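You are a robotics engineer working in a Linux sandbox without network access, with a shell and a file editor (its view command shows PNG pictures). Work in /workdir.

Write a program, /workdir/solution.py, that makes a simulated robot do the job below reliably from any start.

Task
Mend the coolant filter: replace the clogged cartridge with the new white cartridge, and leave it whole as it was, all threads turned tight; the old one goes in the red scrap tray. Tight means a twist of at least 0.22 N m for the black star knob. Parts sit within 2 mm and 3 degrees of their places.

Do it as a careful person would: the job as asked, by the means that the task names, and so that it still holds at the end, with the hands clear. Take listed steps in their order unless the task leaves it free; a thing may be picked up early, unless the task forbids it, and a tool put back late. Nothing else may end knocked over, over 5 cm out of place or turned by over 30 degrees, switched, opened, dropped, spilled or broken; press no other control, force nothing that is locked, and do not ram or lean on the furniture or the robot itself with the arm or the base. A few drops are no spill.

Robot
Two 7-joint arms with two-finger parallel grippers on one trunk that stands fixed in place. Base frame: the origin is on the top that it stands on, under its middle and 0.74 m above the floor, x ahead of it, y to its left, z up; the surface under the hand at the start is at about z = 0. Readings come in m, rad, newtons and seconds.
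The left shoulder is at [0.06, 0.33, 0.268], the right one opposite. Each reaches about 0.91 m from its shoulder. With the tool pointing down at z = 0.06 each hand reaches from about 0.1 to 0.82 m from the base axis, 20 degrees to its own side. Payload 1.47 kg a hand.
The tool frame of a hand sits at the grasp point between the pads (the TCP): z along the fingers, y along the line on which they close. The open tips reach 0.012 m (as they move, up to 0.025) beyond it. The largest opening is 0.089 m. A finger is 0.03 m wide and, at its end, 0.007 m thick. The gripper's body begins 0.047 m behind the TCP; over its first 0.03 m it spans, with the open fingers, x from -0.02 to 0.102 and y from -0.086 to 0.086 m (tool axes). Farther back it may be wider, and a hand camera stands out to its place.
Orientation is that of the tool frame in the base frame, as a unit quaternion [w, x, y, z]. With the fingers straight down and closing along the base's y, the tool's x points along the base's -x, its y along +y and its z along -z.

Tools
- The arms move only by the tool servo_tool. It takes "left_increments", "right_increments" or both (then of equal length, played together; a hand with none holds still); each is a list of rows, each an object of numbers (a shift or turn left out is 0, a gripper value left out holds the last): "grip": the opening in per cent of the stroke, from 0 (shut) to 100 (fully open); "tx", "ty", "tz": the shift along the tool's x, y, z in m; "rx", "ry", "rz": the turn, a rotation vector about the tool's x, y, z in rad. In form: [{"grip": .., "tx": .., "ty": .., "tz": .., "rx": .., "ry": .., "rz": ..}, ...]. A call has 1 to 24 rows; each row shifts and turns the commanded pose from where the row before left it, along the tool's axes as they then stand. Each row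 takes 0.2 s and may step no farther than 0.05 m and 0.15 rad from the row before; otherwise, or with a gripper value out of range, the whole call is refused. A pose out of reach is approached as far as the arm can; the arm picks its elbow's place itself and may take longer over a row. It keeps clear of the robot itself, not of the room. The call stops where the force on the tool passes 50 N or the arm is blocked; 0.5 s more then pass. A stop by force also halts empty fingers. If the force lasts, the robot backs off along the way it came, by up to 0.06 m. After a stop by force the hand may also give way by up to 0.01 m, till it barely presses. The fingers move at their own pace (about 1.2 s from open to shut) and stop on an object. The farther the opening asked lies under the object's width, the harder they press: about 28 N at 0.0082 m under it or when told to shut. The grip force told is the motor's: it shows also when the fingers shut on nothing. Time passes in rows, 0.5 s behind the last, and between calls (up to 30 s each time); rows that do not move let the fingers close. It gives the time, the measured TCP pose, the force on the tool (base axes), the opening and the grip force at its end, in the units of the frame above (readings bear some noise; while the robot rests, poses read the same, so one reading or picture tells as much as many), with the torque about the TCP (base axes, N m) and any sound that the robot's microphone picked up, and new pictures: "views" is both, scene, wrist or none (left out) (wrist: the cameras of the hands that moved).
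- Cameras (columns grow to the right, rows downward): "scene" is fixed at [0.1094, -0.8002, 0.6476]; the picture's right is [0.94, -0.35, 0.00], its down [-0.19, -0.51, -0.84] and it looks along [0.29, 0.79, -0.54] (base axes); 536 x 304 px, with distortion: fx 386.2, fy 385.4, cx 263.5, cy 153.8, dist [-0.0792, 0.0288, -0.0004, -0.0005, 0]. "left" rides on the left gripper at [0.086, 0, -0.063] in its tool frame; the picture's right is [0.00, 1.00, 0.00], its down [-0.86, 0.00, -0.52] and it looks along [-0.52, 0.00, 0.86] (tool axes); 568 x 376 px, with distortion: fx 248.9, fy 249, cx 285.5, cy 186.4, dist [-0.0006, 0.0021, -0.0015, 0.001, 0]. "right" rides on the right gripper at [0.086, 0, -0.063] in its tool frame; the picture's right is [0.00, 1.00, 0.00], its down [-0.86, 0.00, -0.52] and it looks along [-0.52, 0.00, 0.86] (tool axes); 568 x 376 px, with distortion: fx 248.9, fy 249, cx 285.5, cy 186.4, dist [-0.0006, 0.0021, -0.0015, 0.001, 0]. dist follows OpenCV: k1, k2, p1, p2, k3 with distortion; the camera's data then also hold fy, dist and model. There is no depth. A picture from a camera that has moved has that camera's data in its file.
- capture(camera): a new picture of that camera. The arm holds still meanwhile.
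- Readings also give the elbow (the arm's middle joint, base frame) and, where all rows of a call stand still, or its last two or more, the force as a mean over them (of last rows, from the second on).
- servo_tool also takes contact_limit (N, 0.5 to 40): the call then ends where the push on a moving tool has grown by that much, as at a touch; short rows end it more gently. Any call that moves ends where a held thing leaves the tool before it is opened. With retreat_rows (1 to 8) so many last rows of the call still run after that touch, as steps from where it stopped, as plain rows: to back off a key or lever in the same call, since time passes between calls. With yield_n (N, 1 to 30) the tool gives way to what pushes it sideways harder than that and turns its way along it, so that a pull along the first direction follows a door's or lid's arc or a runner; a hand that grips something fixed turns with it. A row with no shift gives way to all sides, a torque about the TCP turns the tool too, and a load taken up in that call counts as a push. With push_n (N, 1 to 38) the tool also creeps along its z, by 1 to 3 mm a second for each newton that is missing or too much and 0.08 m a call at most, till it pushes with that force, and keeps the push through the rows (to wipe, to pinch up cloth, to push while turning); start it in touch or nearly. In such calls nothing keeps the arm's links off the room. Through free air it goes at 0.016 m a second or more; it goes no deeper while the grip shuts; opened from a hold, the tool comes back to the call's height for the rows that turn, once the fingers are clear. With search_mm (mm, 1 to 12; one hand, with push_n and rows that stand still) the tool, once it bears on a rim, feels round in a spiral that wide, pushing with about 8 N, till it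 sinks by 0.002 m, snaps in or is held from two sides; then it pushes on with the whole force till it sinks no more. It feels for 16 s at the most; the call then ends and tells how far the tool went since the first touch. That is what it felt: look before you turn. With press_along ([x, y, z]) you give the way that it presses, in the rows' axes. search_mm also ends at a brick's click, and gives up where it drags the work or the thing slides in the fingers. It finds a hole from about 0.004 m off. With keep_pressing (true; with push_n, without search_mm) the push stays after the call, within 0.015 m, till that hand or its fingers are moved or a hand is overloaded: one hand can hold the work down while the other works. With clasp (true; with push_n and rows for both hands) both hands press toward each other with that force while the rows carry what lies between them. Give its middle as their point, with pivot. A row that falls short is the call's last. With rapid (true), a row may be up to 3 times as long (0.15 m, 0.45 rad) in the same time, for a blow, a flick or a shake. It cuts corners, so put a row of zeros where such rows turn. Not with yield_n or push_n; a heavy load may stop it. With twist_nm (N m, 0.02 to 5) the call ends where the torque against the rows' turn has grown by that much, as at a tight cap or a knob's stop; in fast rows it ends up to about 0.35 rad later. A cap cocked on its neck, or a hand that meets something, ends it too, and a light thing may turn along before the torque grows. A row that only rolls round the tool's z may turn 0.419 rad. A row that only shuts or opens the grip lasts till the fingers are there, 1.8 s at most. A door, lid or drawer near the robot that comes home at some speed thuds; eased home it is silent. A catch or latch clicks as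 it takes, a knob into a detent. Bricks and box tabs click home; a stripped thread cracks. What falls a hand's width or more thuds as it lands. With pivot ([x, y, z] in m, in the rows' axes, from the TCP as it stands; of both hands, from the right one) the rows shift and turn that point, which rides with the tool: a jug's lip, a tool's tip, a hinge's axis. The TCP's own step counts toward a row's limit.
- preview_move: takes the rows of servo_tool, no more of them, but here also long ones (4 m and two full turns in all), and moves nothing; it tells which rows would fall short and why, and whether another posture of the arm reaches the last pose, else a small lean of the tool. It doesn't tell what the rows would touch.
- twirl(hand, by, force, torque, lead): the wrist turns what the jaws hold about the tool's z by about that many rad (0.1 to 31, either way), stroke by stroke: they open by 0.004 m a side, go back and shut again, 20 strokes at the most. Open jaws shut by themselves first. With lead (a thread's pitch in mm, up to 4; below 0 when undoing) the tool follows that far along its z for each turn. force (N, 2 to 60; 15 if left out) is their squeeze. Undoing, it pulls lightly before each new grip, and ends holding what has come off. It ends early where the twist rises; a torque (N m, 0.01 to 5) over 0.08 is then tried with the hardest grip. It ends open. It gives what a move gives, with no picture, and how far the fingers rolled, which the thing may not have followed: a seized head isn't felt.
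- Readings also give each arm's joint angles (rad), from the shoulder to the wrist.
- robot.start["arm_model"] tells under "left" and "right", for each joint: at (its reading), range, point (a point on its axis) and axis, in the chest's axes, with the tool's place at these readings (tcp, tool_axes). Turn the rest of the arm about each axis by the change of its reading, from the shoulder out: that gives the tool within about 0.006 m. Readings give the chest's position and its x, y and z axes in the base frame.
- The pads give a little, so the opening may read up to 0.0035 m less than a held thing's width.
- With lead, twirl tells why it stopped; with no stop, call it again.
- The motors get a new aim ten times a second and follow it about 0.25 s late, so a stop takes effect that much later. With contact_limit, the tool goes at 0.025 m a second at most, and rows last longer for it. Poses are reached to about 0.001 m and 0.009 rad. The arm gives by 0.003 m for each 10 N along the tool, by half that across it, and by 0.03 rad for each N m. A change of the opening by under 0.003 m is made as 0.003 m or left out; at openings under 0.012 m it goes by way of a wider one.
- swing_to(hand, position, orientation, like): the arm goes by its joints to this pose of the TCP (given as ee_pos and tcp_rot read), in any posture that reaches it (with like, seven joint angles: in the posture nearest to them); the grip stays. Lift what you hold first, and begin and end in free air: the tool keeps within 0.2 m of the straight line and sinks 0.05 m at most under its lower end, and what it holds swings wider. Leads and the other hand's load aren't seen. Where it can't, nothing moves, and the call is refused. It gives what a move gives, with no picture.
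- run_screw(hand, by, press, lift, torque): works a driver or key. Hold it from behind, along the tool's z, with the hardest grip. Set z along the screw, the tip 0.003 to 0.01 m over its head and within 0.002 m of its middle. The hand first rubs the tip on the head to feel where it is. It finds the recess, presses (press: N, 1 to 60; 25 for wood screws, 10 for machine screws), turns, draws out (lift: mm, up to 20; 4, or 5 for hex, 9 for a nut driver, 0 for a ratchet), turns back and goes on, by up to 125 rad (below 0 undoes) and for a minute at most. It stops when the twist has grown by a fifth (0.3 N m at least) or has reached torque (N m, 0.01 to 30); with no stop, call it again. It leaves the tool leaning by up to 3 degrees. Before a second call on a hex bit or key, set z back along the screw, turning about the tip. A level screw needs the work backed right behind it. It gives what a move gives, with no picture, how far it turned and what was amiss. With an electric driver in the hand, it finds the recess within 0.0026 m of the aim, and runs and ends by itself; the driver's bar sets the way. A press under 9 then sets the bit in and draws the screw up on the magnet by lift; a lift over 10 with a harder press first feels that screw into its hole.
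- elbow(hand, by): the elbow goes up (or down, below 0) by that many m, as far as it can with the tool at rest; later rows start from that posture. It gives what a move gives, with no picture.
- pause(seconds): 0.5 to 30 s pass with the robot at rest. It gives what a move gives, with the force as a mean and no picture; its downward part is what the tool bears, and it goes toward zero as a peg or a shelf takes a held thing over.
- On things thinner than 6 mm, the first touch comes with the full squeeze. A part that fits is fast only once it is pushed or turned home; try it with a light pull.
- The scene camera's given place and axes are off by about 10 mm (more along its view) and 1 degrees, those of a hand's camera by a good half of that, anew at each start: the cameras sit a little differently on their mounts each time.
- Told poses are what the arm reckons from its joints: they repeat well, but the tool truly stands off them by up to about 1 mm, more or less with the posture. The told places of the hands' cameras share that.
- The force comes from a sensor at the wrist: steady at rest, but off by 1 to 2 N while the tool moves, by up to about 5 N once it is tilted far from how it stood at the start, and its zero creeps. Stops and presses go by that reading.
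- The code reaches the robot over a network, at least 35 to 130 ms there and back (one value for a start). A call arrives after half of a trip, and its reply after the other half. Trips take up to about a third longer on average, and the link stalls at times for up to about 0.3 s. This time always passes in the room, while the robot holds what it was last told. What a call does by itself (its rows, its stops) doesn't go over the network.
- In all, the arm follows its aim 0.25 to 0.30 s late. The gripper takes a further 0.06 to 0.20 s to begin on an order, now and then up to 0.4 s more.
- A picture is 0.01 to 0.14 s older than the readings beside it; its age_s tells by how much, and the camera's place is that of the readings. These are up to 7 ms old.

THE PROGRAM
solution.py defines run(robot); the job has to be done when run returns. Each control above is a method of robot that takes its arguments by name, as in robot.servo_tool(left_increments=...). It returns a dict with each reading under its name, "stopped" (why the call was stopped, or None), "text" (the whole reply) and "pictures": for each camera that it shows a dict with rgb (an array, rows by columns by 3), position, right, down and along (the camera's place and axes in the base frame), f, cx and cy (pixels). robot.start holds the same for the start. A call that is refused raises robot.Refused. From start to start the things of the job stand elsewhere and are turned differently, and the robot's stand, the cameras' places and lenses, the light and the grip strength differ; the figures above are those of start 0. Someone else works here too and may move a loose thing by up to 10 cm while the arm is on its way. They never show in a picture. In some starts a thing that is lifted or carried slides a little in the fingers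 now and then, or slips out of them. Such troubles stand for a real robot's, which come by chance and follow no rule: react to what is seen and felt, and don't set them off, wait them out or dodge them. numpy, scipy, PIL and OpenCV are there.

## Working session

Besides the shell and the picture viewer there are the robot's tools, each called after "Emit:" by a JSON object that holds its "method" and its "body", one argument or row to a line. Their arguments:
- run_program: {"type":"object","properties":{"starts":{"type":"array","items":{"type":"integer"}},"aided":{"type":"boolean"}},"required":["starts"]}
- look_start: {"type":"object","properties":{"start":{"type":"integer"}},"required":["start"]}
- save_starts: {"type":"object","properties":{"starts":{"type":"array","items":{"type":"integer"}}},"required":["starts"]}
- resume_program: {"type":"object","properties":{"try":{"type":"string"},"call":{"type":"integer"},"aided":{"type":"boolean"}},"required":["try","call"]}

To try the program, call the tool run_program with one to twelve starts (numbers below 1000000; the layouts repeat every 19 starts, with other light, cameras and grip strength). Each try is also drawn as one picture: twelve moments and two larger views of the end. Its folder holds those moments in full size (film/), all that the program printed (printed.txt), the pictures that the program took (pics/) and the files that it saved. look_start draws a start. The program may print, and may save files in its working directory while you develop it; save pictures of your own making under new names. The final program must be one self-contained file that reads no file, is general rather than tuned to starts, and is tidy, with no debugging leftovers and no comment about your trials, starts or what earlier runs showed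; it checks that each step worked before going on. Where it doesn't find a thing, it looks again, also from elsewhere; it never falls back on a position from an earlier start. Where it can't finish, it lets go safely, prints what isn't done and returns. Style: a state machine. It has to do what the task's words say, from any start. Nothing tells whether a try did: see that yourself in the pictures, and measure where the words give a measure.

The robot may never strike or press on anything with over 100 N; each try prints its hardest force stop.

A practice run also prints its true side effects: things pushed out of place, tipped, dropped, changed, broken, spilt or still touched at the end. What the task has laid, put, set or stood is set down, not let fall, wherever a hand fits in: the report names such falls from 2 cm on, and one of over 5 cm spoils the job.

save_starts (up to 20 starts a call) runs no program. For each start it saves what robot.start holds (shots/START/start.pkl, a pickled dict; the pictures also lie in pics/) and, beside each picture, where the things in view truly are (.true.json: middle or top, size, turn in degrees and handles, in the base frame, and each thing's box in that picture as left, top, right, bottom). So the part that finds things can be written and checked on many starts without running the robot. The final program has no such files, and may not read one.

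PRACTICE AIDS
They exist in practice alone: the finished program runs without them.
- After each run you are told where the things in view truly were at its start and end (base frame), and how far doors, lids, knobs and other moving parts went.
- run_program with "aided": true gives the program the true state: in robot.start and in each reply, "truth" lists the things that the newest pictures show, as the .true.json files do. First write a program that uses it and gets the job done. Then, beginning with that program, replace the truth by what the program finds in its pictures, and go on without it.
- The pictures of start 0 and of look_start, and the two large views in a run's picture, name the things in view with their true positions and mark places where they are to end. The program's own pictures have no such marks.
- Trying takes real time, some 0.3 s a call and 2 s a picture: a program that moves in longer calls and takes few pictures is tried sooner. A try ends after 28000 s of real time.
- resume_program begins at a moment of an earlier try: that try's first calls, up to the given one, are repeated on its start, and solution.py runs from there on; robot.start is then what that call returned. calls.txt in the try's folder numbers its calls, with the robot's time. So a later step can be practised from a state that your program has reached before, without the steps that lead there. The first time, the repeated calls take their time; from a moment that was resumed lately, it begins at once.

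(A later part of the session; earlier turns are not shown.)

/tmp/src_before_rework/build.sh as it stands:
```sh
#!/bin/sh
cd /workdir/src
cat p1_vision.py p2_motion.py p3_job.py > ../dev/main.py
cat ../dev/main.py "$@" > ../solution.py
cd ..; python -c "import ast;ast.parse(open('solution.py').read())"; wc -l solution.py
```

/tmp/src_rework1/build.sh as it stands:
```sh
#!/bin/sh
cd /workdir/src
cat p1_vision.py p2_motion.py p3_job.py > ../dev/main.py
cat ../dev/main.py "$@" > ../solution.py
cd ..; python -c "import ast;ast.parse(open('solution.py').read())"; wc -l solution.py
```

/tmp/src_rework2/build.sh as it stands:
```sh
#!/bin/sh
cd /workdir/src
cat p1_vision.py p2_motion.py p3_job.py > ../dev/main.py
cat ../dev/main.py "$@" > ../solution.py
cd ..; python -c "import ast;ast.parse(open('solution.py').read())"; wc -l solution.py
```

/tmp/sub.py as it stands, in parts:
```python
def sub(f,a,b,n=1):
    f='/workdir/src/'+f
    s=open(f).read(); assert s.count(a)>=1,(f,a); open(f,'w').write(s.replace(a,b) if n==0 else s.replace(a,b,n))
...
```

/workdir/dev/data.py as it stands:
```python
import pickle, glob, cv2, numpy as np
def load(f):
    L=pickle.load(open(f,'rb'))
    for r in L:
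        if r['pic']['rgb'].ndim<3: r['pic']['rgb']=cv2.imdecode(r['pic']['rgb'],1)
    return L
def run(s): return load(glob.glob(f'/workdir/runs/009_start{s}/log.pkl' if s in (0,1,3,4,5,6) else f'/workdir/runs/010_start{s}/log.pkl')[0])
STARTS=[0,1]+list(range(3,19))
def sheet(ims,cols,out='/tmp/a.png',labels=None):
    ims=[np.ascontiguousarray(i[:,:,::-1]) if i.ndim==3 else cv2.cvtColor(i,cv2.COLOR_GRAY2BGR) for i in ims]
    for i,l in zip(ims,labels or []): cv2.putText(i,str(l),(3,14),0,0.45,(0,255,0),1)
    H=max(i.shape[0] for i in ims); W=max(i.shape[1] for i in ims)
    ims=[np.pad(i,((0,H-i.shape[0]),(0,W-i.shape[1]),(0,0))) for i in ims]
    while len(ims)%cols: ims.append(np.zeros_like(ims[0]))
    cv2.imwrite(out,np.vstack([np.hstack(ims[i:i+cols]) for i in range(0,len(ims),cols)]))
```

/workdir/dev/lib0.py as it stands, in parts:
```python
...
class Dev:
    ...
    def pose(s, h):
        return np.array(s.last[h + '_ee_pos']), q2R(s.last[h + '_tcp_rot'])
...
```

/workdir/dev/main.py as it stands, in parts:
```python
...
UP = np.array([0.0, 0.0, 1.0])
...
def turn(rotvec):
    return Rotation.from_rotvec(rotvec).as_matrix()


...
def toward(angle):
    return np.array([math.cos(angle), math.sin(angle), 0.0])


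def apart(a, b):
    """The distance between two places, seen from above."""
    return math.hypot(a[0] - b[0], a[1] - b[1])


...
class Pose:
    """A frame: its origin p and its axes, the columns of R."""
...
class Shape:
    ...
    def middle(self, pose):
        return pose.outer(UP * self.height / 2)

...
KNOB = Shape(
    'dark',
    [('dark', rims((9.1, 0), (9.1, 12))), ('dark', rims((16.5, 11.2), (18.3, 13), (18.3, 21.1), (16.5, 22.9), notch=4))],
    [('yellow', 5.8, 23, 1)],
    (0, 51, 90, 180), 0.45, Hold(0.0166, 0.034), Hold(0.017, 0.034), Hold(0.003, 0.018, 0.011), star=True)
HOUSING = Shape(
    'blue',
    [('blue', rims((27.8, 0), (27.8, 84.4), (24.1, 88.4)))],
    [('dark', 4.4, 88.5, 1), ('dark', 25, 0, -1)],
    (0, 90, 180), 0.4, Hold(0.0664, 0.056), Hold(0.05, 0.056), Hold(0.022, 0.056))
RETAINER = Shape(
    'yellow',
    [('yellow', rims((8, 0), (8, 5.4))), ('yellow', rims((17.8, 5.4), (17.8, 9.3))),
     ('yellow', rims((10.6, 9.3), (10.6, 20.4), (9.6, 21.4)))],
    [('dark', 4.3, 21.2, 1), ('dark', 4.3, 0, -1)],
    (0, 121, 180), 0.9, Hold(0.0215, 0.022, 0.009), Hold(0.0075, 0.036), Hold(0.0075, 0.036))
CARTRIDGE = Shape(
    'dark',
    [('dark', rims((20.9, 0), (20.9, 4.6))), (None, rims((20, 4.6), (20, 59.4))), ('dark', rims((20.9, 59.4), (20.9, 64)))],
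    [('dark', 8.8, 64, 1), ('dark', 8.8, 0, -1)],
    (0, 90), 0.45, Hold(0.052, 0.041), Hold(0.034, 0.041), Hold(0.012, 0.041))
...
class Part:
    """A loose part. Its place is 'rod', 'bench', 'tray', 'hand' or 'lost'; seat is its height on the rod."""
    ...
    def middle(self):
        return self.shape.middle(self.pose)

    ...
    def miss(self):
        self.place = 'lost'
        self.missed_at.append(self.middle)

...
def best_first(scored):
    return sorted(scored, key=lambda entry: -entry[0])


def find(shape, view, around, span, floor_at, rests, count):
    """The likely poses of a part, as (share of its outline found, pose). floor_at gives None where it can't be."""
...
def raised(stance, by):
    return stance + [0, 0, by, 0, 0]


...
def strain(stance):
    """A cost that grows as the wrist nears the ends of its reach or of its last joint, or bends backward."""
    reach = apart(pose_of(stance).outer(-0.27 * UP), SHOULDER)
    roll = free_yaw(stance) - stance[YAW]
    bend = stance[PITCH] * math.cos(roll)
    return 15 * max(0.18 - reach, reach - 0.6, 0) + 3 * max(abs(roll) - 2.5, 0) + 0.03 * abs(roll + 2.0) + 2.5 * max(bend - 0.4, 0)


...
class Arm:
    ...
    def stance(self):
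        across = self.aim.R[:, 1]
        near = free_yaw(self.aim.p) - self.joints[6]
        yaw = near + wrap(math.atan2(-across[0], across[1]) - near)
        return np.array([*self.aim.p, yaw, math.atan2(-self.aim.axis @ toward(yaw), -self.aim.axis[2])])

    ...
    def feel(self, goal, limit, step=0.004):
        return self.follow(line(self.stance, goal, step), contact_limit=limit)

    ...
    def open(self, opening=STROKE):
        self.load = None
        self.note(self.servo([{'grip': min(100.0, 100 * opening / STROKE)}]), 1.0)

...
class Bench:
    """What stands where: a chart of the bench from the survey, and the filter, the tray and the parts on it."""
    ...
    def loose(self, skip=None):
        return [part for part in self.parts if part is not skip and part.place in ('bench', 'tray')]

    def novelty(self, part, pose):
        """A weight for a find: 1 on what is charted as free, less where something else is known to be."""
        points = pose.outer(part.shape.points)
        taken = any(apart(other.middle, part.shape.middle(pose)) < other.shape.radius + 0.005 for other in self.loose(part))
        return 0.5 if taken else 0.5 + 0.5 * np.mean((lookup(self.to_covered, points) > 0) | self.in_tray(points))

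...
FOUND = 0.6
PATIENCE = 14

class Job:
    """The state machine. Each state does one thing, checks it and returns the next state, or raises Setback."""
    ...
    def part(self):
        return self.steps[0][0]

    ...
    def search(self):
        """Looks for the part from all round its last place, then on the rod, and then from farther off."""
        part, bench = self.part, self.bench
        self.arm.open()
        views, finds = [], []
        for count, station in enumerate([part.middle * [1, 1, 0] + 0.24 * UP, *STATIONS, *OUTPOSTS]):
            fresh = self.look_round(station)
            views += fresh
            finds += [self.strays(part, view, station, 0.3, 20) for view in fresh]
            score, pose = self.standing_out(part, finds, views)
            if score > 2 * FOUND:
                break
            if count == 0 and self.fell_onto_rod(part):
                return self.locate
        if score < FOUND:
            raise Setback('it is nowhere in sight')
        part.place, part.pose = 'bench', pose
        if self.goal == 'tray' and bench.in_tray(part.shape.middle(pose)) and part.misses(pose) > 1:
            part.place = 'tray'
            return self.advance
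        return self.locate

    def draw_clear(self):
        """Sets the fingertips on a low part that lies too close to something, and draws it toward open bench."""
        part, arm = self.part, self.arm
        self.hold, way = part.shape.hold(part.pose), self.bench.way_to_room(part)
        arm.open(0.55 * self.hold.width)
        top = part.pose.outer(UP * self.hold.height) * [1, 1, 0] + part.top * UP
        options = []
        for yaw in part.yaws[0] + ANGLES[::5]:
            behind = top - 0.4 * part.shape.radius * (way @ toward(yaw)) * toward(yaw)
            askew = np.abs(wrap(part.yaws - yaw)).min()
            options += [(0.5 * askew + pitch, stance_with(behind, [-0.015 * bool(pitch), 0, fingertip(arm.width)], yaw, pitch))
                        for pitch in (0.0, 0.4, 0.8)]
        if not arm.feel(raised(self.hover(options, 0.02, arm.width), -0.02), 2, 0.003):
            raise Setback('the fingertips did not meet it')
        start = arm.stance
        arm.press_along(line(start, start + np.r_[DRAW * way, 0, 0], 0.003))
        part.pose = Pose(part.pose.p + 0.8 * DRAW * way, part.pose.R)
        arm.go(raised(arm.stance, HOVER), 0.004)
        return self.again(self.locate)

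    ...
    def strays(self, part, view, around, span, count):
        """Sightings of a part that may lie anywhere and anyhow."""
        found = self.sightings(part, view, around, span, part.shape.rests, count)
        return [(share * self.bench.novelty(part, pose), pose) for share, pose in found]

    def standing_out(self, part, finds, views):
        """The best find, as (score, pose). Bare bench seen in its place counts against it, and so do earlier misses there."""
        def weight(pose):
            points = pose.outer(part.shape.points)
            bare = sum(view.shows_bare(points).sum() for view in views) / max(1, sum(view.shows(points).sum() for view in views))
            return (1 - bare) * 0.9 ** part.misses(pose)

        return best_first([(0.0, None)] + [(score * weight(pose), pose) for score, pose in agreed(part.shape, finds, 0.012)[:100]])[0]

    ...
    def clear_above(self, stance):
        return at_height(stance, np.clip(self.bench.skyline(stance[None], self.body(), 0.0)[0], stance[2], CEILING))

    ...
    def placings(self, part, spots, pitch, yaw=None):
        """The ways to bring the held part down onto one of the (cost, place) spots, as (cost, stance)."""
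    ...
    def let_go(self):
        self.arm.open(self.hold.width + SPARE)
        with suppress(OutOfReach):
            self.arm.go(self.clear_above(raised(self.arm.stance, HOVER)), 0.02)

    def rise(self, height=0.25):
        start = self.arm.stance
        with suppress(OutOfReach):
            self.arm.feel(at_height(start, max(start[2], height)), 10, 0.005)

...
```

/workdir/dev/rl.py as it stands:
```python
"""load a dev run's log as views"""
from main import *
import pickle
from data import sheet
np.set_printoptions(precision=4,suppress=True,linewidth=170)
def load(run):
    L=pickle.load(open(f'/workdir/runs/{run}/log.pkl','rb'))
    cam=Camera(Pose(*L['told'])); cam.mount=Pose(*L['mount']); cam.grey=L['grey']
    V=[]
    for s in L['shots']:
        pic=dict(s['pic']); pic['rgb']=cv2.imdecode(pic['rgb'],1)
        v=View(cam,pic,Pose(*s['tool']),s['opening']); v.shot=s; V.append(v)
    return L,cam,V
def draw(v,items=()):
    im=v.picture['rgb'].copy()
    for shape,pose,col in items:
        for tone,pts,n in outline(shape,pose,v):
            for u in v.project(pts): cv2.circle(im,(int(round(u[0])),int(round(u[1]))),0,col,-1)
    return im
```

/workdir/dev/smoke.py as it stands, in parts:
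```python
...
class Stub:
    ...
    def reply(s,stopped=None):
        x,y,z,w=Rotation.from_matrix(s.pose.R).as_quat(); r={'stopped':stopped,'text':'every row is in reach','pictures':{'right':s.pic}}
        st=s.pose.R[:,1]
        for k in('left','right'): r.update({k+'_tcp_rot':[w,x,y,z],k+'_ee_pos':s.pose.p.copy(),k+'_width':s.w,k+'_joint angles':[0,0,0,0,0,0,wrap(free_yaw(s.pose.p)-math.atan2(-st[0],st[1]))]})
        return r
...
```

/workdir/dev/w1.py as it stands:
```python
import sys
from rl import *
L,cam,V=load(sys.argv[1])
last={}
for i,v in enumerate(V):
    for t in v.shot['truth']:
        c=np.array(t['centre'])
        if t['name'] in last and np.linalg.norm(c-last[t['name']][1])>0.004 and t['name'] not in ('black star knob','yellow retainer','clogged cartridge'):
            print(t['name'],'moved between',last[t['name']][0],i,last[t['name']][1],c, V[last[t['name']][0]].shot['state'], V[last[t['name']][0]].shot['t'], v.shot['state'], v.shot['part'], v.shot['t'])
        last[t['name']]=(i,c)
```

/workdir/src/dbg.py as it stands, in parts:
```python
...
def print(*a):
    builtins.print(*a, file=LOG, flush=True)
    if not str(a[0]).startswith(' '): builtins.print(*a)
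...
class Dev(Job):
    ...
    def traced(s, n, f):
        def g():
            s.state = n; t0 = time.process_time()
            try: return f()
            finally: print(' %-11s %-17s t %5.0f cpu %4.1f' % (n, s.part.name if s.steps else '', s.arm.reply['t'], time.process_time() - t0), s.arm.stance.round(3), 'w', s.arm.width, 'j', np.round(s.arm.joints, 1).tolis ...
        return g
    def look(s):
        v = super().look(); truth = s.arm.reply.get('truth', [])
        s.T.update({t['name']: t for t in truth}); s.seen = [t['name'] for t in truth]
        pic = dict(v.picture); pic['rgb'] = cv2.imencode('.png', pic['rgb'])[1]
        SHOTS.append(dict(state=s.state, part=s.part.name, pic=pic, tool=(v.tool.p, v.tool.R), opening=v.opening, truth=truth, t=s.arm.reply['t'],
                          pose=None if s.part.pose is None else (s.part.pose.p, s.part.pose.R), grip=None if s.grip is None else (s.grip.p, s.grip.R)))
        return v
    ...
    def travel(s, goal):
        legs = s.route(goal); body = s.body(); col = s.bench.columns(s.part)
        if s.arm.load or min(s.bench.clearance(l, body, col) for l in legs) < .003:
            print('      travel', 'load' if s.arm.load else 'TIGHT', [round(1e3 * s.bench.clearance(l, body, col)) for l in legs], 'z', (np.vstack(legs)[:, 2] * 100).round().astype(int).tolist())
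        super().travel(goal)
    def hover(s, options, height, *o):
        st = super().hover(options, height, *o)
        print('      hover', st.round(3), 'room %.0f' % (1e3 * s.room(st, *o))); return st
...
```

View /workdir/runs/031_start235/film.png

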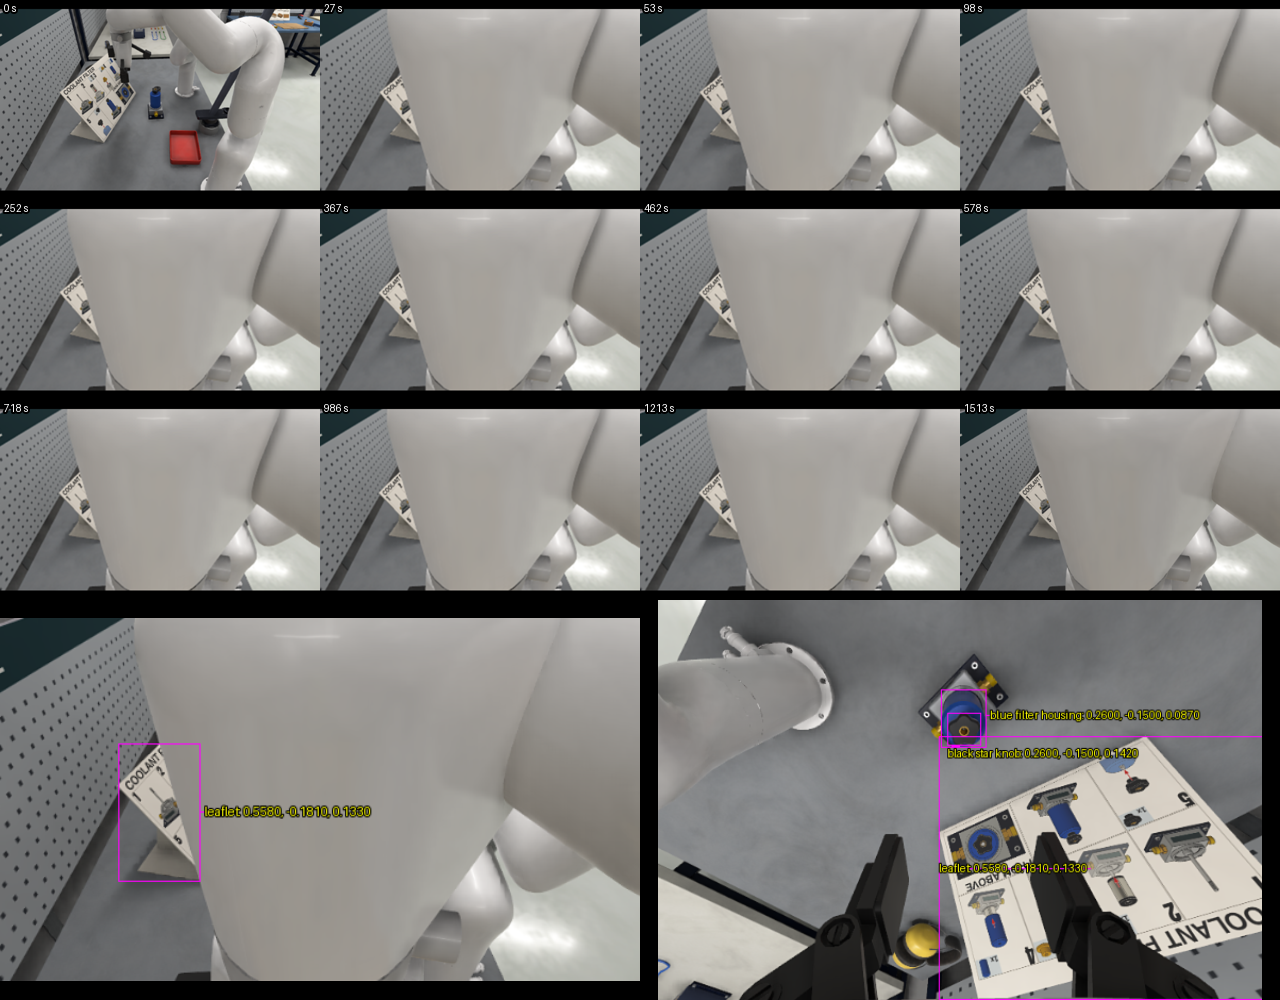

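```bash
cd /workdir/dev; sed -i "s/        c=np.array(t\['centre'\])/        if 'centre' not in t: continue\n        c=np.array(t['centre'])/" w1.py; python w1.py 031_start235; cd ../runs; grep -n "" 031_start235/full.txt | sed -n 75,135p | cut -c1-200 | grep -v ranked
```

```text
blue filter housing moved between 23 24 [ 0.26  -0.15   0.087] [ 0.26  -0.15   0.202] locate 335.7 lift housing 343.9
blue filter housing moved between 24 25 [ 0.26  -0.15   0.202] [ 0.245 -0.383  0.028] lift 343.9 search housing 356.8
leaflet moved between 24 25 [ 0.535 -0.171  0.133] [ 0.558 -0.181  0.133] lift 343.9 search housing 356.8
blue filter housing moved between 29 30 [ 0.245 -0.383  0.028] [ 0.32  -0.441  0.028] grasp 390.6 set_down housing 404.1
blue filter housing moved between 32 33 [ 0.32  -0.441  0.028] [ 0.321 -0.441  0.045] grasp 413.7 set_down housing 429.0
white cartridge moved between 35 36 [ 0.24  -0.295  0.032] [ 0.234 -0.295  0.032] lift 449.6 search retainer 462.4
white cartridge moved between 90 91 [ 0.234 -0.295  0.032] [ 0.226 -0.294  0.032] search 964.6 locate retainer 989.1
white cartridge moved between 115 116 [ 0.226 -0.294  0.032] [ 0.226 -0.294  0.057] grasp 1211.2 lift new cartridge 1216.2
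white cartridge moved between 116 117 [ 0.226 -0.294  0.057] [ 0.26  -0.15   0.195] lift 1216.2 insert new cartridge 1221.9
white cartridge moved between 117 118 [ 0.26  -0.15   0.195] [ 0.26  -0.15   0.074] insert 1221.9 check_seat new cartridge 1233.2
blue filter housing moved between 125 126 [ 0.321 -0.441  0.045] [ 0.321 -0.441  0.069] grasp 1277.3 lift housing 1281.2
blue filter housing moved between 126 127 [ 0.321 -0.441  0.069] [ 0.259 -0.15   0.206] lift 1281.2 insert housing 1285.8
blue filter housing moved between 127 128 [ 0.259 -0.15   0.206] [ 0.26  -0.15   0.087] insert 1285.8 check_seat housing 1297.2
76: search      retainer          t   518 cpu  6.0 [ 0.27  -0.1    0.38  -4.511  0.351] w 0.0888 j [3.0, 0.6, -2.3, 2.0, 0.1, 1.8, 1.9]
77:      no reach [ 0.27 -0.3   0.03 -0.73 -0.26] right hand would fall short: row 23 (row 23: the arm would meet the robot's body; short by 0.023 m and 0.0 rad; another posture of the arm reaches the
78:      no reach [ 0.27 -0.3   0.03 -0.73 -0.5 ] right hand would fall short: row 23 (row 23: joint 2, 4 at its end (1 is at the shoulder); short by 0.072 m and 0.0 rad; another posture of the arm re
79:      hover [ 0.271 -0.306  0.031 -0.725  0.   ] room -5
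80:    spot #43 NONE true [0.267, -0.302, 0.018] tilt 62 
81: locate      retainer          t   544 cpu  0.5 [ 0.271 -0.305  0.099 -0.724  0.002] w 0.0617 j [0.5, -0.9, -0.5, 3.1, -0.4, 0.9, -2.0]
82:retainer: it is not where it was expected
83: recover     retainer          t   551 cpu  0.0 [ 0.271 -0.305  0.25  -0.724  0.001] w 0.0617 j [0.5, -1.0, -0.3, 2.7, -0.3, 1.5, -2.0]
84: locate      retainer          t   551 cpu  0.0 [ 0.271 -0.305  0.25  -0.724  0.001] w 0.0617 j [0.5, -1.0, -0.3, 2.7, -0.3, 1.5, -2.0]
86:    on_rod #47 NONE true [0.267, -0.302, 0.018] tilt 62 
88: search      retainer          t   603 cpu  5.3 [ 0.27  -0.1    0.38  -4.613  0.353] w 0.0888 j [0.5, -0.4, 0.4, 1.9, -0.1, 1.8, 2.3]
89:      no reach [ 0.27 -0.3   0.03 -0.7  -0.26] right hand would fall short: row 24 (row 24: the arm would meet the robot's body; short by 0.024 m and 0.0 rad; another posture of the arm reaches the
90:      no reach [ 0.27 -0.3   0.03 -0.7  -0.5 ] right hand would fall short: row 24 (row 24: joint 2, 4 at its end (1 is at the shoulder); short by 0.078 m and 0.0 rad; another posture of the arm re
91:      hover [ 0.274 -0.308  0.03  -0.701  0.26 ] room -5
92:    spot #51 NONE true [0.267, -0.302, 0.018] tilt 62 
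93: locate      retainer          t   621 cpu  0.6 [ 0.274 -0.308  0.097 -0.701  0.261] w 0.0617 j [0.0, -0.5, -0.1, 2.9, 0.2, 1.0, -2.6]
94:retainer: it is not where it was expected
95: recover     retainer          t   629 cpu  0.0 [ 0.273 -0.308  0.25  -0.701  0.261] w 0.0617 j [-0.0, -0.8, -0.0, 2.6, 0.1, 1.5, -2.5]
96: locate      retainer          t   629 cpu  0.0 [ 0.273 -0.308  0.25  -0.701  0.261] w 0.0617 j [-0.0, -0.8, -0.0, 2.6, 0.1, 1.5, -2.5]
98:    on_rod #55 NONE true [0.267, -0.302, 0.018] tilt 62 
104: search      retainer          t   783 cpu 20.2 [ 0.25  -0.62   0.261 -6.231  0.35 ] w 0.0888 j [-1.6, -0.4, 0.7, 2.2, -0.1, 1.4, 2.1]
105:      no reach [ 0.27 -0.3   0.03 -0.64 -0.26] right hand would fall short: row 24 (row 24: joint 4 at its end (1 is at the shoulder); short by 0.033 m and 0.0 rad; another posture of the arm reac
106:      no reach [ 0.27 -0.3   0.03 -0.64 -0.5 ] right hand would fall short: row 24 (row 24: joint 2, 4 at its end (1 is at the shoulder); short by 0.089 m and 0.0 rad; another posture of the arm r
107:      hover [ 0.276 -0.308  0.03  -0.639  0.5  ] room -5
108:    spot #71 NONE true [0.267, -0.302, 0.018] tilt 62 
109: locate      retainer          t   804 cpu  0.6 [ 0.276 -0.308  0.122 -0.639  0.501] w 0.0617 j [0.2, -0.4, -0.3, 2.7, 0.2, 1.2, -2.7]
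110:retainer: it is not where it was expected
111: recover     retainer          t   811 cpu  0.0 [ 0.276 -0.308  0.25  -0.639  0.5  ] w 0.0617 j [0.1, -0.6, -0.3, 2.5, 0.1, 1.6, -2.6]
112: locate      retainer          t   811 cpu  0.0 [ 0.276 -0.308  0.25  -0.639  0.5  ] w 0.0617 j [0.1, -0.6, -0.3, 2.5, 0.1, 1.6, -2.6]
114:    on_rod #75 NONE true [0.267, -0.302, 0.018] tilt 62 
120: search      retainer          t   965 cpu 18.8 [ 0.25 -0.62  0.26 -6.33  0.35] w 0.0888 j [-1.6, -0.3, 0.7, 2.2, -0.1, 1.4, 2.3]
121: locate      retainer          t   965 cpu  0.0 [ 0.25 -0.62  0.26 -6.33  0.35] w 0.0888 j [-1.6, -0.3, 0.7, 2.2, -0.1, 1.4, 2.3]
122:      hover [ 0.265 -0.301  0.058 -3.757  0.   ] room -12
123:    DRAW retainer [ 0.268 -0.304  0.015] hand [34.2, -11.1]
124: draw_clear  retainer          t   986 cpu  0.1 [ 0.309 -0.315  0.129 -3.764 -0.   ] w 0.0197 j [-0.3, -0.7, 0.4, 2.9, 0.4, 0.9, 0.4]
125:      hover [ 0.305 -0.316  0.03  -3.757  0.   ] room 12
126:    spot #91 [ 0.304 -0.307  0.011] tilt 180.0 err [0.2, -0.0, -0.3] true tilt 180 share 0.95
127:      hover [ 0.304 -0.307  0.028 -2.814  0.   ] room 12
128:    spot #92 [ 0.304 -0.307  0.011] tilt 180.0 err [0.1, -0.5, -0.3] true tilt 180 share 0.97
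129: locate      retainer          t   995 cpu  0.8 [ 0.304 -0.307  0.103 -2.813  0.   ] w 0.0619 j [-0.1, -0.6, 0.2, 3.0, 0.2, 0.8, -0.4]
130:      hover [ 0.304 -0.307  0.028 -2.814  0.   ] room 12
131: grasp       retainer          t  1002 cpu  0.2 [ 0.304 -0.307  0.028 -2.814  0.   ] w 0.0348 j [-0.1, -0.3, 0.3, 3.0, 0.2, 0.4, -0.4]
132: lift        retainer          t  1003 cpu  0.0 [ 0.304 -0.307  0.053 -2.814  0.   ] w 0.0348 j [-0.1, -0.4, 0.3, 3.0, 0.2, 0.5, -0.4]
133:      travel load [18, 15, 45] z [8, 10, 10, 11, 14, 17, 17, 17, 16, 16, 13, 13, 13, 12, 9, 6, 6, 6, 6, 6, 5, 5, 5, 5]
134:      hover [ 0.311 -0.592  0.025 -2.199  1.03 ] room 29
135:    spot #94 [ 0.319 -0.579  0.014] tilt 123.1 err [-0.2, -0.4, 0.5] true tilt 122 share 0.98
```

```bash
cd /workdir; cp -r src /tmp/src_rework3; cat /tmp/sub.py; cat src/x_plant.py; python - <<'E'
exec(open('/tmp/sub.py').read())
sub(J, """            finds += [self.strays(part, view, station, 0.3, 20) for view in fresh]
""", """            finds += [self.strays(part, view, station, 0.3, 20) + self.perched(part, view) for view in fresh]
""")
sub(J, """    def standing_out(self, part, finds, views):
""", """    def perched(self, part, view):
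        \"\"\"Sightings of a part that has landed on top of the housing or a cartridge.\"\"\"
        found = []
        for under in self.bench.perches(part):
            def floor_at(place):
                return under.top if apart(place, under.middle) < under.shape.radius else None
            found += find(part.shape, view, under.middle, 0.05, floor_at, part.shape.rests, 2)
        return [(share, pose) for share, pose in found if apart(pose.p, self.bench.rod) > 0.008]

    def standing_out(self, part, finds, views):
""")
sub(M, """    def novelty(self, part, pose):
""", """    def perches(self, part):
        \"\"\"The other parts that stand upright with a wide top in the open.\"\"\"
        stack = sorted((other for other in self.parts if other.place == 'rod'), key=lambda other: other.top)
        return [other for other in stack[-1:] + self.loose(part) if other.shape.radius > 0.02 and other.pose.tilt < 0.2]

    def novelty(self, part, pose):
""")
sub(J, """        if not arm.feel(raised(self.hover(options, 0.02, arm.width), -0.02), 2, 0.003):
""", """        stance = self.hover(options, 0.02, arm.width)
        if not arm.feel(raised(stance, -0.02), 2, 0.003) or arm.tool.p[2] > stance[2] + 0.012:
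""")
sub(J, "PATIENCE = 14", "PATIENCE = 20")
E
src/build.sh dbg.py x_drop.py; grep -n "DROP" runs/030_start217/full.txt; grep -n "ranked" runs/030_start217/full.txt | head
```

```text
def sub(f,a,b,n=1):
    f='/workdir/src/'+f
    s=open(f).read(); assert s.count(a)>=1,(f,a); open(f,'w').write(s.replace(a,b) if n==0 else s.replace(a,b,n))
V,M,J='p1_vision.py','p2_motion.py','p3_job.py'

class Trial(Dev):
    """lays each part down close to an obstacle, shoves it against that, and lets the job go on from there"""
    def __init__(s, robot):
        super().__init__(robot)
        s.rng = np.random.default_rng(int(robot.start['pictures']['right']['rgb'].astype(np.int64).sum()))
        s.planted = set(); plain = s.lift
        def lift():
            nxt = plain()
            if s.part.name not in s.planted:
                s.planted.add(s.part.name); return s.traced('plant', s.plant)
            return nxt
        s.lift = lift
    def again(s, state):
        return super().again(state) if s.arm.reply['t'] < 2200 else s.give_up
    def plant(s):
        part, bench, arm = s.part, s.bench, s.arm
        places = GRID.reshape(-1, 3); d = lookup(bench.to_covered, places)
        ok = (np.abs(d - part.shape.radius - 0.045) < 0.004) & (places[:, 0] > 0.15) & (np.linalg.norm((places - bench.rod)[:, :2], axis=1) < 0.3) & (bench.to_known(places) > 0.03) & ((np.linalg.norm(places[:, :2] - SHOULDER, axis=1) > 0.2) | (s.rng.random() < 0.3))
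        places = places[ok]; places = places[s.rng.permutation(len(places))[:2]]
        pitch = 1.13 if s.rng.random() < (0.9 if part.shape.height > 0.05 else 0.5) else 0.0
        s.lower(s.hover(s.placings(part, [(0.0, p) for p in places], pitch), CARRY))
        for _ in range(2):
            pose = s.spot(part, s.look())
            if pose is None: break
            part.pose = pose; s.hold = part.shape.hold(pose)
            if part.top > 0.065: break
            gx, gy = np.gradient(cv2.GaussianBlur(bench.to_covered, (0, 0), 2)); way = -np.array([lookup(gx, part.middle), lookup(gy, part.middle)]); way /= np.linalg.norm(way)
            dist = lookup(bench.to_covered, part.points).min() + 0.005
            if dist < 0.008: break
            opening = 0.55 * s.hold.width; arm.open(opening)
            top = part.pose.outer(UP * s.hold.height) * [1, 1, 0] + part.top * UP
            try: stance = s.hover([(0.0, stance_with(top, fingertip(opening) * UP, yaw, 0.0)) for yaw in part.yaws], 0.02, opening)
            except OutOfReach: break
            touched = arm.feel(raised(stance, -0.015), 2, 0.003); start = arm.stance
            arm.press_along(line(start, start + np.r_[min(dist, 0.08) * way, 0, 0, 0], 0.003))
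            moved = (arm.stance - start)[:3]; before = part.middle
            part.pose.p[:2] += moved[:2]
            arm.go(raised(arm.stance, HOVER), 0.004); arm.open()
            s.look(); t = s.T[NAMES[part.name]]
            print('  PLANT', part.name, 'tilt %.0f' % math.degrees(pose.tilt), 'touched', touched, mm(start[2] - stance[2]), 'hand', mm(moved), 'part', mm((t['centre'] - before)[:2]), 'tilt', t['tilt'], 'across %.0f' % math.degrees(wrap(math.atan2(way[1], way[0]) - stance[YAW])))
        part.miss(); s.rise()
        return s.search
1715 solution.py
32:  DROP housing set_down [ 0.312 -0.444  0.106 -1.511  0.   ]
60:  DROP retainer set_down [ 0.282 -0.102  0.17  -0.42  -0.   ]
88:  DROP retainer set_down [ 0.376 -0.371  0.188 -0.994  0.003]
146:  DROP new cartridge insert [ 0.248 -0.095  0.226 -0.314  0.   ]
167:  DROP new cartridge set_down [ 0.22  -0.213  0.071 -1.648 -0.   ]
181:  DROP new cartridge set_down [ 0.287 -0.467  0.152 -2.02   0.147]
4:    ranked 1.90 [ 0.2   -0.197  0.032] tilt 0.0 err [0.5, 0.6, 0.0] true tilt 0
37:    ranked 1.75 [ 0.311 -0.445  0.044] tilt 0.0 err [0.7, -0.3, -0.8] true tilt 0
65:    ranked 1.68 [ 0.415 -0.185  0.014] tilt 120.5 err [-0.1, 0.7, 0.4] true tilt 122
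93:    ranked 1.65 [ 0.382 -0.38   0.014] tilt 122.0 err [0.4, 0.5, 0.3] true tilt 122
156:    ranked 1.05 [ 0.033 -0.194  0.021] tilt 89.1 err [14.5, 6.2, 0.1] true tilt 90
158:    ranked 1.81 [ 0.02  -0.2    0.021] tilt 90.1 err [1.9, 0.4, -0.1] true tilt 90
172:    ranked 1.89 [ 0.277 -0.216  0.021] tilt 89.8 err [0.4, -0.3, -0.5] true tilt 90
186:    ranked 0.34 [ 0.287 -0.423  0.021] tilt 94.2 err [-5.3, 32.3, -89.2] true tilt 90
188:    ranked 0.65 [ 0.25  -0.093  0.02 ] tilt 92.4 err [-41.9, 362.0, -89.8] true tilt 90
189:    ranked 0.76 [ 0.254 -0.099  0.021] tilt 90.5 err [-37.6, 356.1, -89.1] true tilt 90
```

```bash
cd /workdir/dev; cat > w2.py <<'E'
import sys,time
from rl import *
NAMES = {'star knob': 'black star knob', 'housing': 'blue filter housing', 'retainer': 'yellow retainer', 'clogged cartridge': 'clogged cartridge', 'new cartridge': 'white cartridge'}
SH={'star knob':KNOB,'housing':HOUSING,'retainer':RETAINER,'clogged cartridge':CARTRIDGE,'new cartridge':CARTRIDGE}
def test(run, limit=400):
    L,cam,V=load(run)
    T={}; out=[]
    for i,v in enumerate(V):
        T.update({t['name']:t for t in v.shot['truth']})
        if v.shot['state']!='search': continue
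        name=v.shot['part']; parts=[]
        for n,sh in SH.items():
            t=T.get(NAMES[n])
            if t is None: continue
            c=np.array(t['centre']); R=turn([0,math.radians(t['tilt']),0])
            p=Part(n,sh,0,'lost' if n==name else 'rod' if apart(c,L['rod'])<0.003 else 'bench',Pose(c-R[:,2]*sh.height/2,R)); parts.append(p)
        if name not in [p.name for p in parts]: continue
        job=Job.__new__(Job); job.bench=Bench(parts); job.bench.rod=L['rod']
        part=[p for p in parts if p.name==name][0]
        t0=time.time(); f=best_first(job.perched(part,v))
        if f: out.append((f[0][0],i,name,part.shape.middle(f[0][1]).round(3),round(math.degrees(f[0][1].tilt)),T[NAMES[name]]['centre'],T[NAMES[name]]['tilt'],round(time.time()-t0,2)))
        if len(out)>limit: break
    return out
for run in sys.argv[1:]:
    o=test(run,14 if run[-3:] in('229',) else 400)
    print(run,len(o))
    for e in sorted(o,key=lambda e:-e[0])[:(8 if run[-3:] in ('229','217') else 2)]: print('  %.2f'%e[0],*e[1:])
E
python w2.py 031_start229 030_start217 031_start22[4-7] 2>&1 | tail -40; cd ../runs; for r in 031_start22[4-7] 031_start23[1-5] 030_start21[2-6]; do (cd ../dev; python w2.py $r); done
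```

```text
031_start229 15
  0.90 35 star knob [ 0.221 -0.011  0.143] 0 [0.221, -0.011, 0.143] 0 0.47
  0.90 28 star knob [ 0.218 -0.005  0.143] 180 [0.221, -0.011, 0.143] 0 0.49
  0.86 34 star knob [ 0.22  -0.01   0.143] 0 [0.221, -0.011, 0.143] 0 0.48
  0.86 27 star knob [ 0.22  -0.01   0.143] 0 [0.221, -0.011, 0.143] 0 0.47
  0.86 39 star knob [ 0.22  -0.011  0.143] 0 [0.221, -0.011, 0.143] 0 0.53
  0.83 24 star knob [ 0.221 -0.011  0.143] 0 [0.221, -0.011, 0.143] 0 0.53
  0.82 31 star knob [ 0.22  -0.011  0.143] 0 [0.221, -0.011, 0.143] 0 0.5
  0.81 22 star knob [ 0.221 -0.011  0.143] 0 [0.221, -0.011, 0.143] 0 0.52
030_start217 21
  0.91 142 new cartridge [ 0.293 -0.456  0.109] 91 [0.292, -0.455, 0.11] 90 0.16
  0.53 108 new cartridge [0.202 0.16  0.089] 90 [0.292, -0.455, 0.11] 90 0.17
  0.51 117 new cartridge [0.195 0.176 0.089] 91 [0.292, -0.455, 0.11] 90 0.17
  0.50 88 new cartridge [0.204 0.163 0.089] 89 [0.292, -0.455, 0.11] 90 0.17
  0.48 167 new cartridge [0.203 0.162 0.089] 90 [0.292, -0.455, 0.11] 90 0.17
  0.43 147 new cartridge [0.202 0.16  0.089] 90 [0.292, -0.455, 0.11] 90 0.18
  0.43 128 new cartridge [0.205 0.163 0.089] 90 [0.292, -0.455, 0.11] 90 0.18
  0.41 146 new cartridge [0.224 0.167 0.1  ] 0 [0.292, -0.455, 0.11] 90 0.17
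Traceback (most recent call last):
  File "/workdir/dev/w2.py", line 25, in <module>
    o=test(run,14 if run[-3:] in('229',) else 400)
  File "/workdir/dev/w2.py", line 6, in test
    L,cam,V=load(run)
            ~~~~^^^^^
  File "/workdir/dev/rl.py", line 7, in load
    L=pickle.load(open(f'/workdir/runs/{run}/log.pkl','rb'))
                  ~~~~^^^^^^^^^^^^^^^^^^^^^^^^^^^^^^^^^^^^^
FileNotFoundError: [Errno 2] No such file or directory: '/workdir/runs/031_start22[4-7]/log.pkl'
031_start224 0
031_start225 6
  0.53 23 star knob [ 0.371 -0.009  0.075] 180 [0.339, -0.218, 0.012] 0 0.29
  0.51 28 star knob [ 0.37  -0.02   0.082] 89 [0.407, -0.242, 0.012] 0 0.29
031_start226 2
  0.33 56 retainer [0.268 0.005 0.117] 0 [0.401, -0.153, 0.011] 180 0.17
  0.28 53 retainer [ 0.424 -0.103  0.1  ] 180 [0.401, -0.153, 0.011] 180 0.17
031_start227 1
  0.21 47 new cartridge [ 0.315 -0.445  0.11 ] 90 [0.36, -0.546, 0.021] 90 0.19
031_start231 1
  0.04 28 retainer [ 0.326 -0.264  0.104] 121 [0.422, -0.146, 0.011] 180 0.14
031_start232 0
031_start233 7
  0.57 23 star knob [ 0.298 -0.163  0.075] 180 [0.318, -0.145, 0.017] 90 0.28
  0.56 34 star knob [ 0.271 -0.174  0.075] 180 [0.318, -0.397, 0.012] 180 0.26
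031_start234 19
  0.58 22 star knob [ 0.342 -0.193  0.075] 180 [0.434, -0.192, 0.017] 90 0.3
  0.52 23 star knob [ 0.344 -0.208  0.082] 90 [0.434, -0.192, 0.017] 90 0.28
031_start235 0
030_start212 0
030_start213 0
030_start214 0
030_start215 12
  0.53 29 star knob [ 0.344 -0.211  0.075] 180 [0.422, -0.174, 0.012] 0 0.28
  0.52 39 star knob [ 0.334 -0.208  0.075] 180 [0.463, -0.261, 0.014] 51 0.26
030_start216 2
  0.52 61 star knob [0.166 0.119 0.086] 90 [0.327, -0.02, 0.012] 0 0.28
  0.47 22 star knob [ 0.244 -0.277  0.082] 90 [0.334, -0.047, 0.012] 0 0.52
```

```bash
cd /workdir; python - <<'E'
exec(open('/tmp/sub.py').read())
sub(J, """        found = []
        for under in self.bench.perches(part):
            def floor_at(place):
                return under.top if apart(place, under.middle) < under.shape.radius else None
            found += find(part.shape, view, under.middle, 0.05, floor_at, part.shape.rests, 2)
        return [(share, pose) for share, pose in found if apart(pose.p, self.bench.rod) > 0.008]
""", """        return [(share, pose) for under in self.bench.perches(part)
                for share, pose in find(part.shape, view, under.middle, 0.06, lambda place: under.top, part.shape.rests, 3)
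                if share > FOUND and apart(part.shape.middle(pose), under.middle) < under.shape.radius and apart(pose.p, self.bench.rod) > 0.008]
""")
E
src/build.sh dbg.py x_drop.py; cd dev; python w2.py 031_start229 030_start217; cd ../runs; for r in 031_start22[4-7] 031_start23[1-5] 030_start21[2-6] 030_start22[0-3]; do (cd ../dev; python w2.py $r); done
```

```text
1712 solution.py
031_start229 15
  0.91 28 star knob [ 0.218 -0.005  0.143] 180 [0.221, -0.011, 0.143] 0 1.21
  0.90 35 star knob [ 0.221 -0.011  0.143] 0 [0.221, -0.011, 0.143] 0 1.26
  0.87 41 star knob [ 0.221 -0.011  0.143] 0 [0.221, -0.011, 0.143] 0 1.27
  0.86 39 star knob [ 0.22  -0.011  0.143] 0 [0.221, -0.011, 0.143] 0 1.29
  0.83 24 star knob [ 0.221 -0.011  0.143] 0 [0.221, -0.011, 0.143] 0 1.33
  0.82 31 star knob [ 0.22  -0.011  0.143] 0 [0.221, -0.011, 0.143] 0 1.0
  0.81 22 star knob [ 0.221 -0.011  0.143] 0 [0.221, -0.011, 0.143] 0 1.38
  0.81 25 star knob [ 0.221 -0.011  0.143] 0 [0.221, -0.011, 0.143] 0 0.96
030_start217 49
  0.97 104 new cartridge [ 0.292 -0.455  0.11 ] 90 [0.292, -0.455, 0.11] 90 0.25
  0.96 182 new cartridge [ 0.292 -0.456  0.109] 91 [0.292, -0.455, 0.11] 90 0.35
  0.96 124 new cartridge [ 0.292 -0.455  0.11 ] 89 [0.292, -0.455, 0.11] 90 0.47
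  0.96 143 new cartridge [ 0.292 -0.455  0.11 ] 89 [0.292, -0.455, 0.11] 90 0.43
  0.96 183 new cartridge [ 0.292 -0.455  0.11 ] 91 [0.292, -0.455, 0.11] 90 0.44
  0.95 77 new cartridge [ 0.293 -0.455  0.109] 90 [0.292, -0.455, 0.11] 90 0.28
  0.95 123 new cartridge [ 0.292 -0.456  0.109] 91 [0.292, -0.455, 0.11] 90 0.35
  0.95 83 new cartridge [ 0.293 -0.456  0.109] 91 [0.292, -0.455, 0.11] 90 0.34
031_start224 0
031_start225 0
031_start226 0
031_start227 0
031_start231 0
031_start232 0
031_start233 0
031_start234 0
031_start235 0
030_start212 0
030_start213 0
030_start214 0
030_start215 0
030_start216 0
030_start220 0
030_start221 0
030_start222 0
030_start223 1
  0.66 29 star knob [ 0.261 -0.365  0.075] 180 [0.29, -0.185, 0.012] 0 0.6
```

```bash
cd /workdir; cat > src/x_perch.py <<'E'

class Trial(Dev):
    """sets each part on top of the housing and lets the job go on from there"""
    def __init__(s, robot):
        super().__init__(robot)
        s.rng = np.random.default_rng(int(robot.start['pictures']['right']['rgb'].astype(np.int64).sum()))
        s.planted = set(); plain = s.lift
        def lift():
            nxt = plain()
            key = (s.part.name, s.goal)
            if key not in s.planted and s.part is not s.housing:
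                s.planted.add(key); return s.traced('plant', s.plant)
            return nxt
        s.lift = lift
    def again(s, state):
        return super().again(state) if s.arm.reply['t'] < 2600 else s.give_up
    def plant(s):
        part, bench, arm, under = s.part, s.bench, s.arm, s.housing
        off = 0.018 if under.place == 'rod' else s.rng.uniform(0, 0.012)
        place = under.middle * [1, 1, 0] + off * toward(s.rng.uniform(0, 6.28)) + under.top * UP
        pitch = 1.13 if part.shape is CARTRIDGE and s.rng.random() < 0.0 else 0.0
        options = s.placings(part, [(0.0, place)], pitch, part.yaw)
        stance = min(options, key=lambda o: o[0] + strain(o[1]))[1]
        s.travel(s.clear_above(raised(stance, 0.03)))
        arm.feel(raised(stance, -0.005), 2, 0.003)
        part.place, part.pose = 'bench', arm.tool @ s.grip
        s.let_go(); s.look(); t = s.T[NAMES[part.name]]
        print('  PLANT', part.name, t['centre'], t['tilt'])
        part.pose = Pose(part.pose.p + 0.05 * toward(s.rng.uniform(0, 6.28)))
        part.miss(); s.rise()
        return s.search
E
src/build.sh dbg.py x_perch.py
```

```text
1716 solution.py
```

Emit:
{"method": "run_program", "body": {
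  "starts": [236,237,238,239,240,241],
  "aided": true
}}

```text
start 236: the program ran to its end; ended at 1181 s after 451 calls; force stops 0; side effects: none; picture: runs/032_start236/film.png
truly, at the start (base frame, m): white cartridge middle [0.2, -0.198, 0.032], turned 24.0 degrees; blue filter housing middle [0.26, -0.05, 0.087], turned -90.0 degrees; black star knob middle [0.26, -0.05, 0.143], turned -90.0 degrees; scrap top [0.204, 0.172, 0.004], turned -125.0 degrees; leaflet middle [0.53, -0.187, 0.133], turned -107.0 degrees; red scrap tray middle [0.204, 0.172, 0.018], turned -125.0 degrees
truly, at the end (base frame, m): blue filter housing middle [0.26, -0.051, 0.087], turned -90.0 degrees; black star knob middle [0.26, -0.05, 0.142], turned -59.0 degrees; clogged cartridge middle [0.205, 0.17, 0.036], turned -72.0 degrees; scrap top [0.204, 0.172, 0.004], turned -125.0 degrees; leaflet middle [0.53, -0.187, 0.133], turned -107.0 degrees; red scrap tray middle [0.204, 0.172, 0.018], turned -125.0 degrees
Done: the new cartridge is in, the knob is tight and the clogged cartridge is in the tray.

start 237: the program ran to its end; ended at 1111 s after 432 calls; force stops 0; side effects: none; picture: runs/032_start237/film.png
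truly, at the start (base frame, m): white cartridge middle [0.297, -0.039, 0.032], turned -101.0 degrees; blue filter housing middle [0.21, -0.1, 0.087], turned -90.0 degrees; black star knob middle [0.21, -0.1, 0.143], turned -90.0 degrees; scrap top [0.183, 0.194, 0.004], turned -80.0 degrees; leaflet middle [0.531, 0.004, 0.133], turned -74.0 degrees; red scrap tray middle [0.183, 0.194, 0.018], turned -80.0 degrees; ear defenders middle [0.62, -0.6, 0.041], turned -80.0 degrees
truly, at the end (base frame, m): white cartridge middle [0.21, -0.1, 0.074], turned -102.0 degrees; blue filter housing middle [0.209, -0.1, 0.087], turned -90.0 degrees; black star knob middle [0.21, -0.1, 0.142], turned 95.0 degrees; clogged cartridge middle [0.185, 0.195, 0.036], turned -72.0 degrees; scrap top [0.183, 0.194, 0.004], turned -80.0 degrees; leaflet middle [0.531, 0.004, 0.133], turned -74.0 degrees
Done: the new cartridge is in, the knob is tight and the clogged cartridge is in the tray.

start 238: the program ran to its end; ended at 1223 s after 484 calls; force stops 0; side effects: none; picture: runs/032_start238/film.png
truly, at the start (base frame, m): white cartridge middle [0.118, -0.021, 0.032], turned 145.0 degrees; blue filter housing middle [0.16, -0.15, 0.087], turned -90.0 degrees; black star knob middle [0.16, -0.15, 0.143], turned -90.0 degrees; scrap top [0.216, 0.123, 0.004], turned -99.0 degrees; leaflet middle [0.444, -0.067, 0.133], turned -81.0 degrees; red scrap tray middle [0.216, 0.123, 0.018], turned -99.0 degrees
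truly, at the end (base frame, m): blue filter housing middle [0.161, -0.149, 0.087], turned -91.0 degrees; black star knob middle [0.16, -0.15, 0.142], turned -85.0 degrees; clogged cartridge middle [0.215, 0.126, 0.036], turned -91.0 degrees; scrap top [0.216, 0.123, 0.004], turned -99.0 degrees; leaflet middle [0.444, -0.067, 0.133], turned -81.0 degrees
retainer: it slipped out of the fingers
Done: the new cartridge is in, the knob is tight and the clogged cartridge is in the tray.

start 239: the program ran to its end; ended at 1188 s after 450 calls; force stops 0; side effects: none; picture: runs/032_start239/film.png
truly, at the start (base frame, m): white cartridge middle [-0.002, -0.11, 0.032], turned -120.0 degrees; blue filter housing middle [0.21, -0.1, 0.087], turned -90.0 degrees; black star knob middle [0.21, -0.1, 0.143], turned -90.0 degrees; scrap top [0.19, 0.131, 0.004], turned -67.0 degrees; leaflet middle [0.467, 0.021, 0.133], turned -104.0 degrees; red scrap tray middle [0.19, 0.131, 0.018], turned -67.0 degrees
truly, at the end (base frame, m): blue filter housing middle [0.21, -0.099, 0.087], turned -90.0 degrees; black star knob middle [0.21, -0.1, 0.142], turned -18.0 degrees; clogged cartridge middle [0.189, 0.131, 0.036], turned -90.0 degrees; scrap top [0.19, 0.131, 0.004], turned -67.0 degrees; leaflet middle [0.467, 0.021, 0.133], turned -104.0 degrees; red scrap tray middle [0.19, 0.131, 0.018], turned -67.0 degrees
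Done: the new cartridge is in, the knob is tight and the clogged cartridge is in the tray.

start 240: the program ran to its end; ended at 1236 s after 512 calls; force stops 0; side effects: none; picture: runs/032_start240/film.png
truly, at the start (base frame, m): white cartridge middle [0.339, -0.105, 0.032], turned -2.0 degrees; blue filter housing middle [0.26, 0.0, 0.087], turned -90.0 degrees; black star knob middle [0.26, 0.0, 0.143], turned -90.0 degrees; scrap top [0.323, 0.259, 0.004], turned -57.0 degrees; red scrap tray middle [0.323, 0.259, 0.018], turned -57.0 degrees; leaflet middle [0.56, -0.019, 0.133], turned -85.0 degrees
truly, at the end (base frame, m): white cartridge middle [0.26, 0.0, 0.074], turned 17.0 degrees; blue filter housing middle [0.26, 0.0, 0.087], turned -81.0 degrees; black star knob middle [0.26, 0.0, 0.142], turned -64.0 degrees; clogged cartridge middle [0.324, 0.26, 0.036], turned -94.0 degrees; scrap top [0.323, 0.259, 0.004], turned -57.0 degrees; leaflet middle [0.56, -0.019, 0.133], turned -85.0 degrees
housing: it slipped out of the fingers
clogged cartridge: it slipped out of the fingers
clogged cartridge: it slipped out of the fingers
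retainer: it slipped out of the fingers
housing: it slipped out of the fingers
Done: the new cartridge is in, the knob is tight and the clogged cartridge is in the tray.

start 241: the program ran to its end; ended at 1181 s after 444 calls; force stops 0; side effects: none; picture: runs/032_start241/film.png
truly, at the start (base frame, m): white cartridge middle [0.166, -0.195, 0.032], turned 137.0 degrees; blue filter housing middle [0.26, -0.15, 0.087], turned -90.0 degrees; black star knob middle [0.26, -0.15, 0.143], turned -90.0 degrees; scrap top [0.207, 0.036, 0.004], turned -75.0 degrees; leaflet middle [0.543, -0.103, 0.133], turned -95.0 degrees; ear defenders middle [0.67, -0.65, 0.041], turned -80.0 degrees; red scrap tray middle [0.207, 0.036, 0.018], turned -75.0 degrees
truly, at the end (base frame, m): blue filter housing middle [0.26, -0.15, 0.087], turned -90.0 degrees; black star knob middle [0.26, -0.15, 0.142], turned -88.0 degrees; clogged cartridge middle [0.205, 0.036, 0.036], turned -77.0 degrees; leaflet middle [0.543, -0.103, 0.133], turned -95.0 degrees; red scrap tray middle [0.207, 0.036, 0.018], turned -75.0 degrees
Done: the new cartridge is in, the knob is tight and the clogged cartridge is in the tray.
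```

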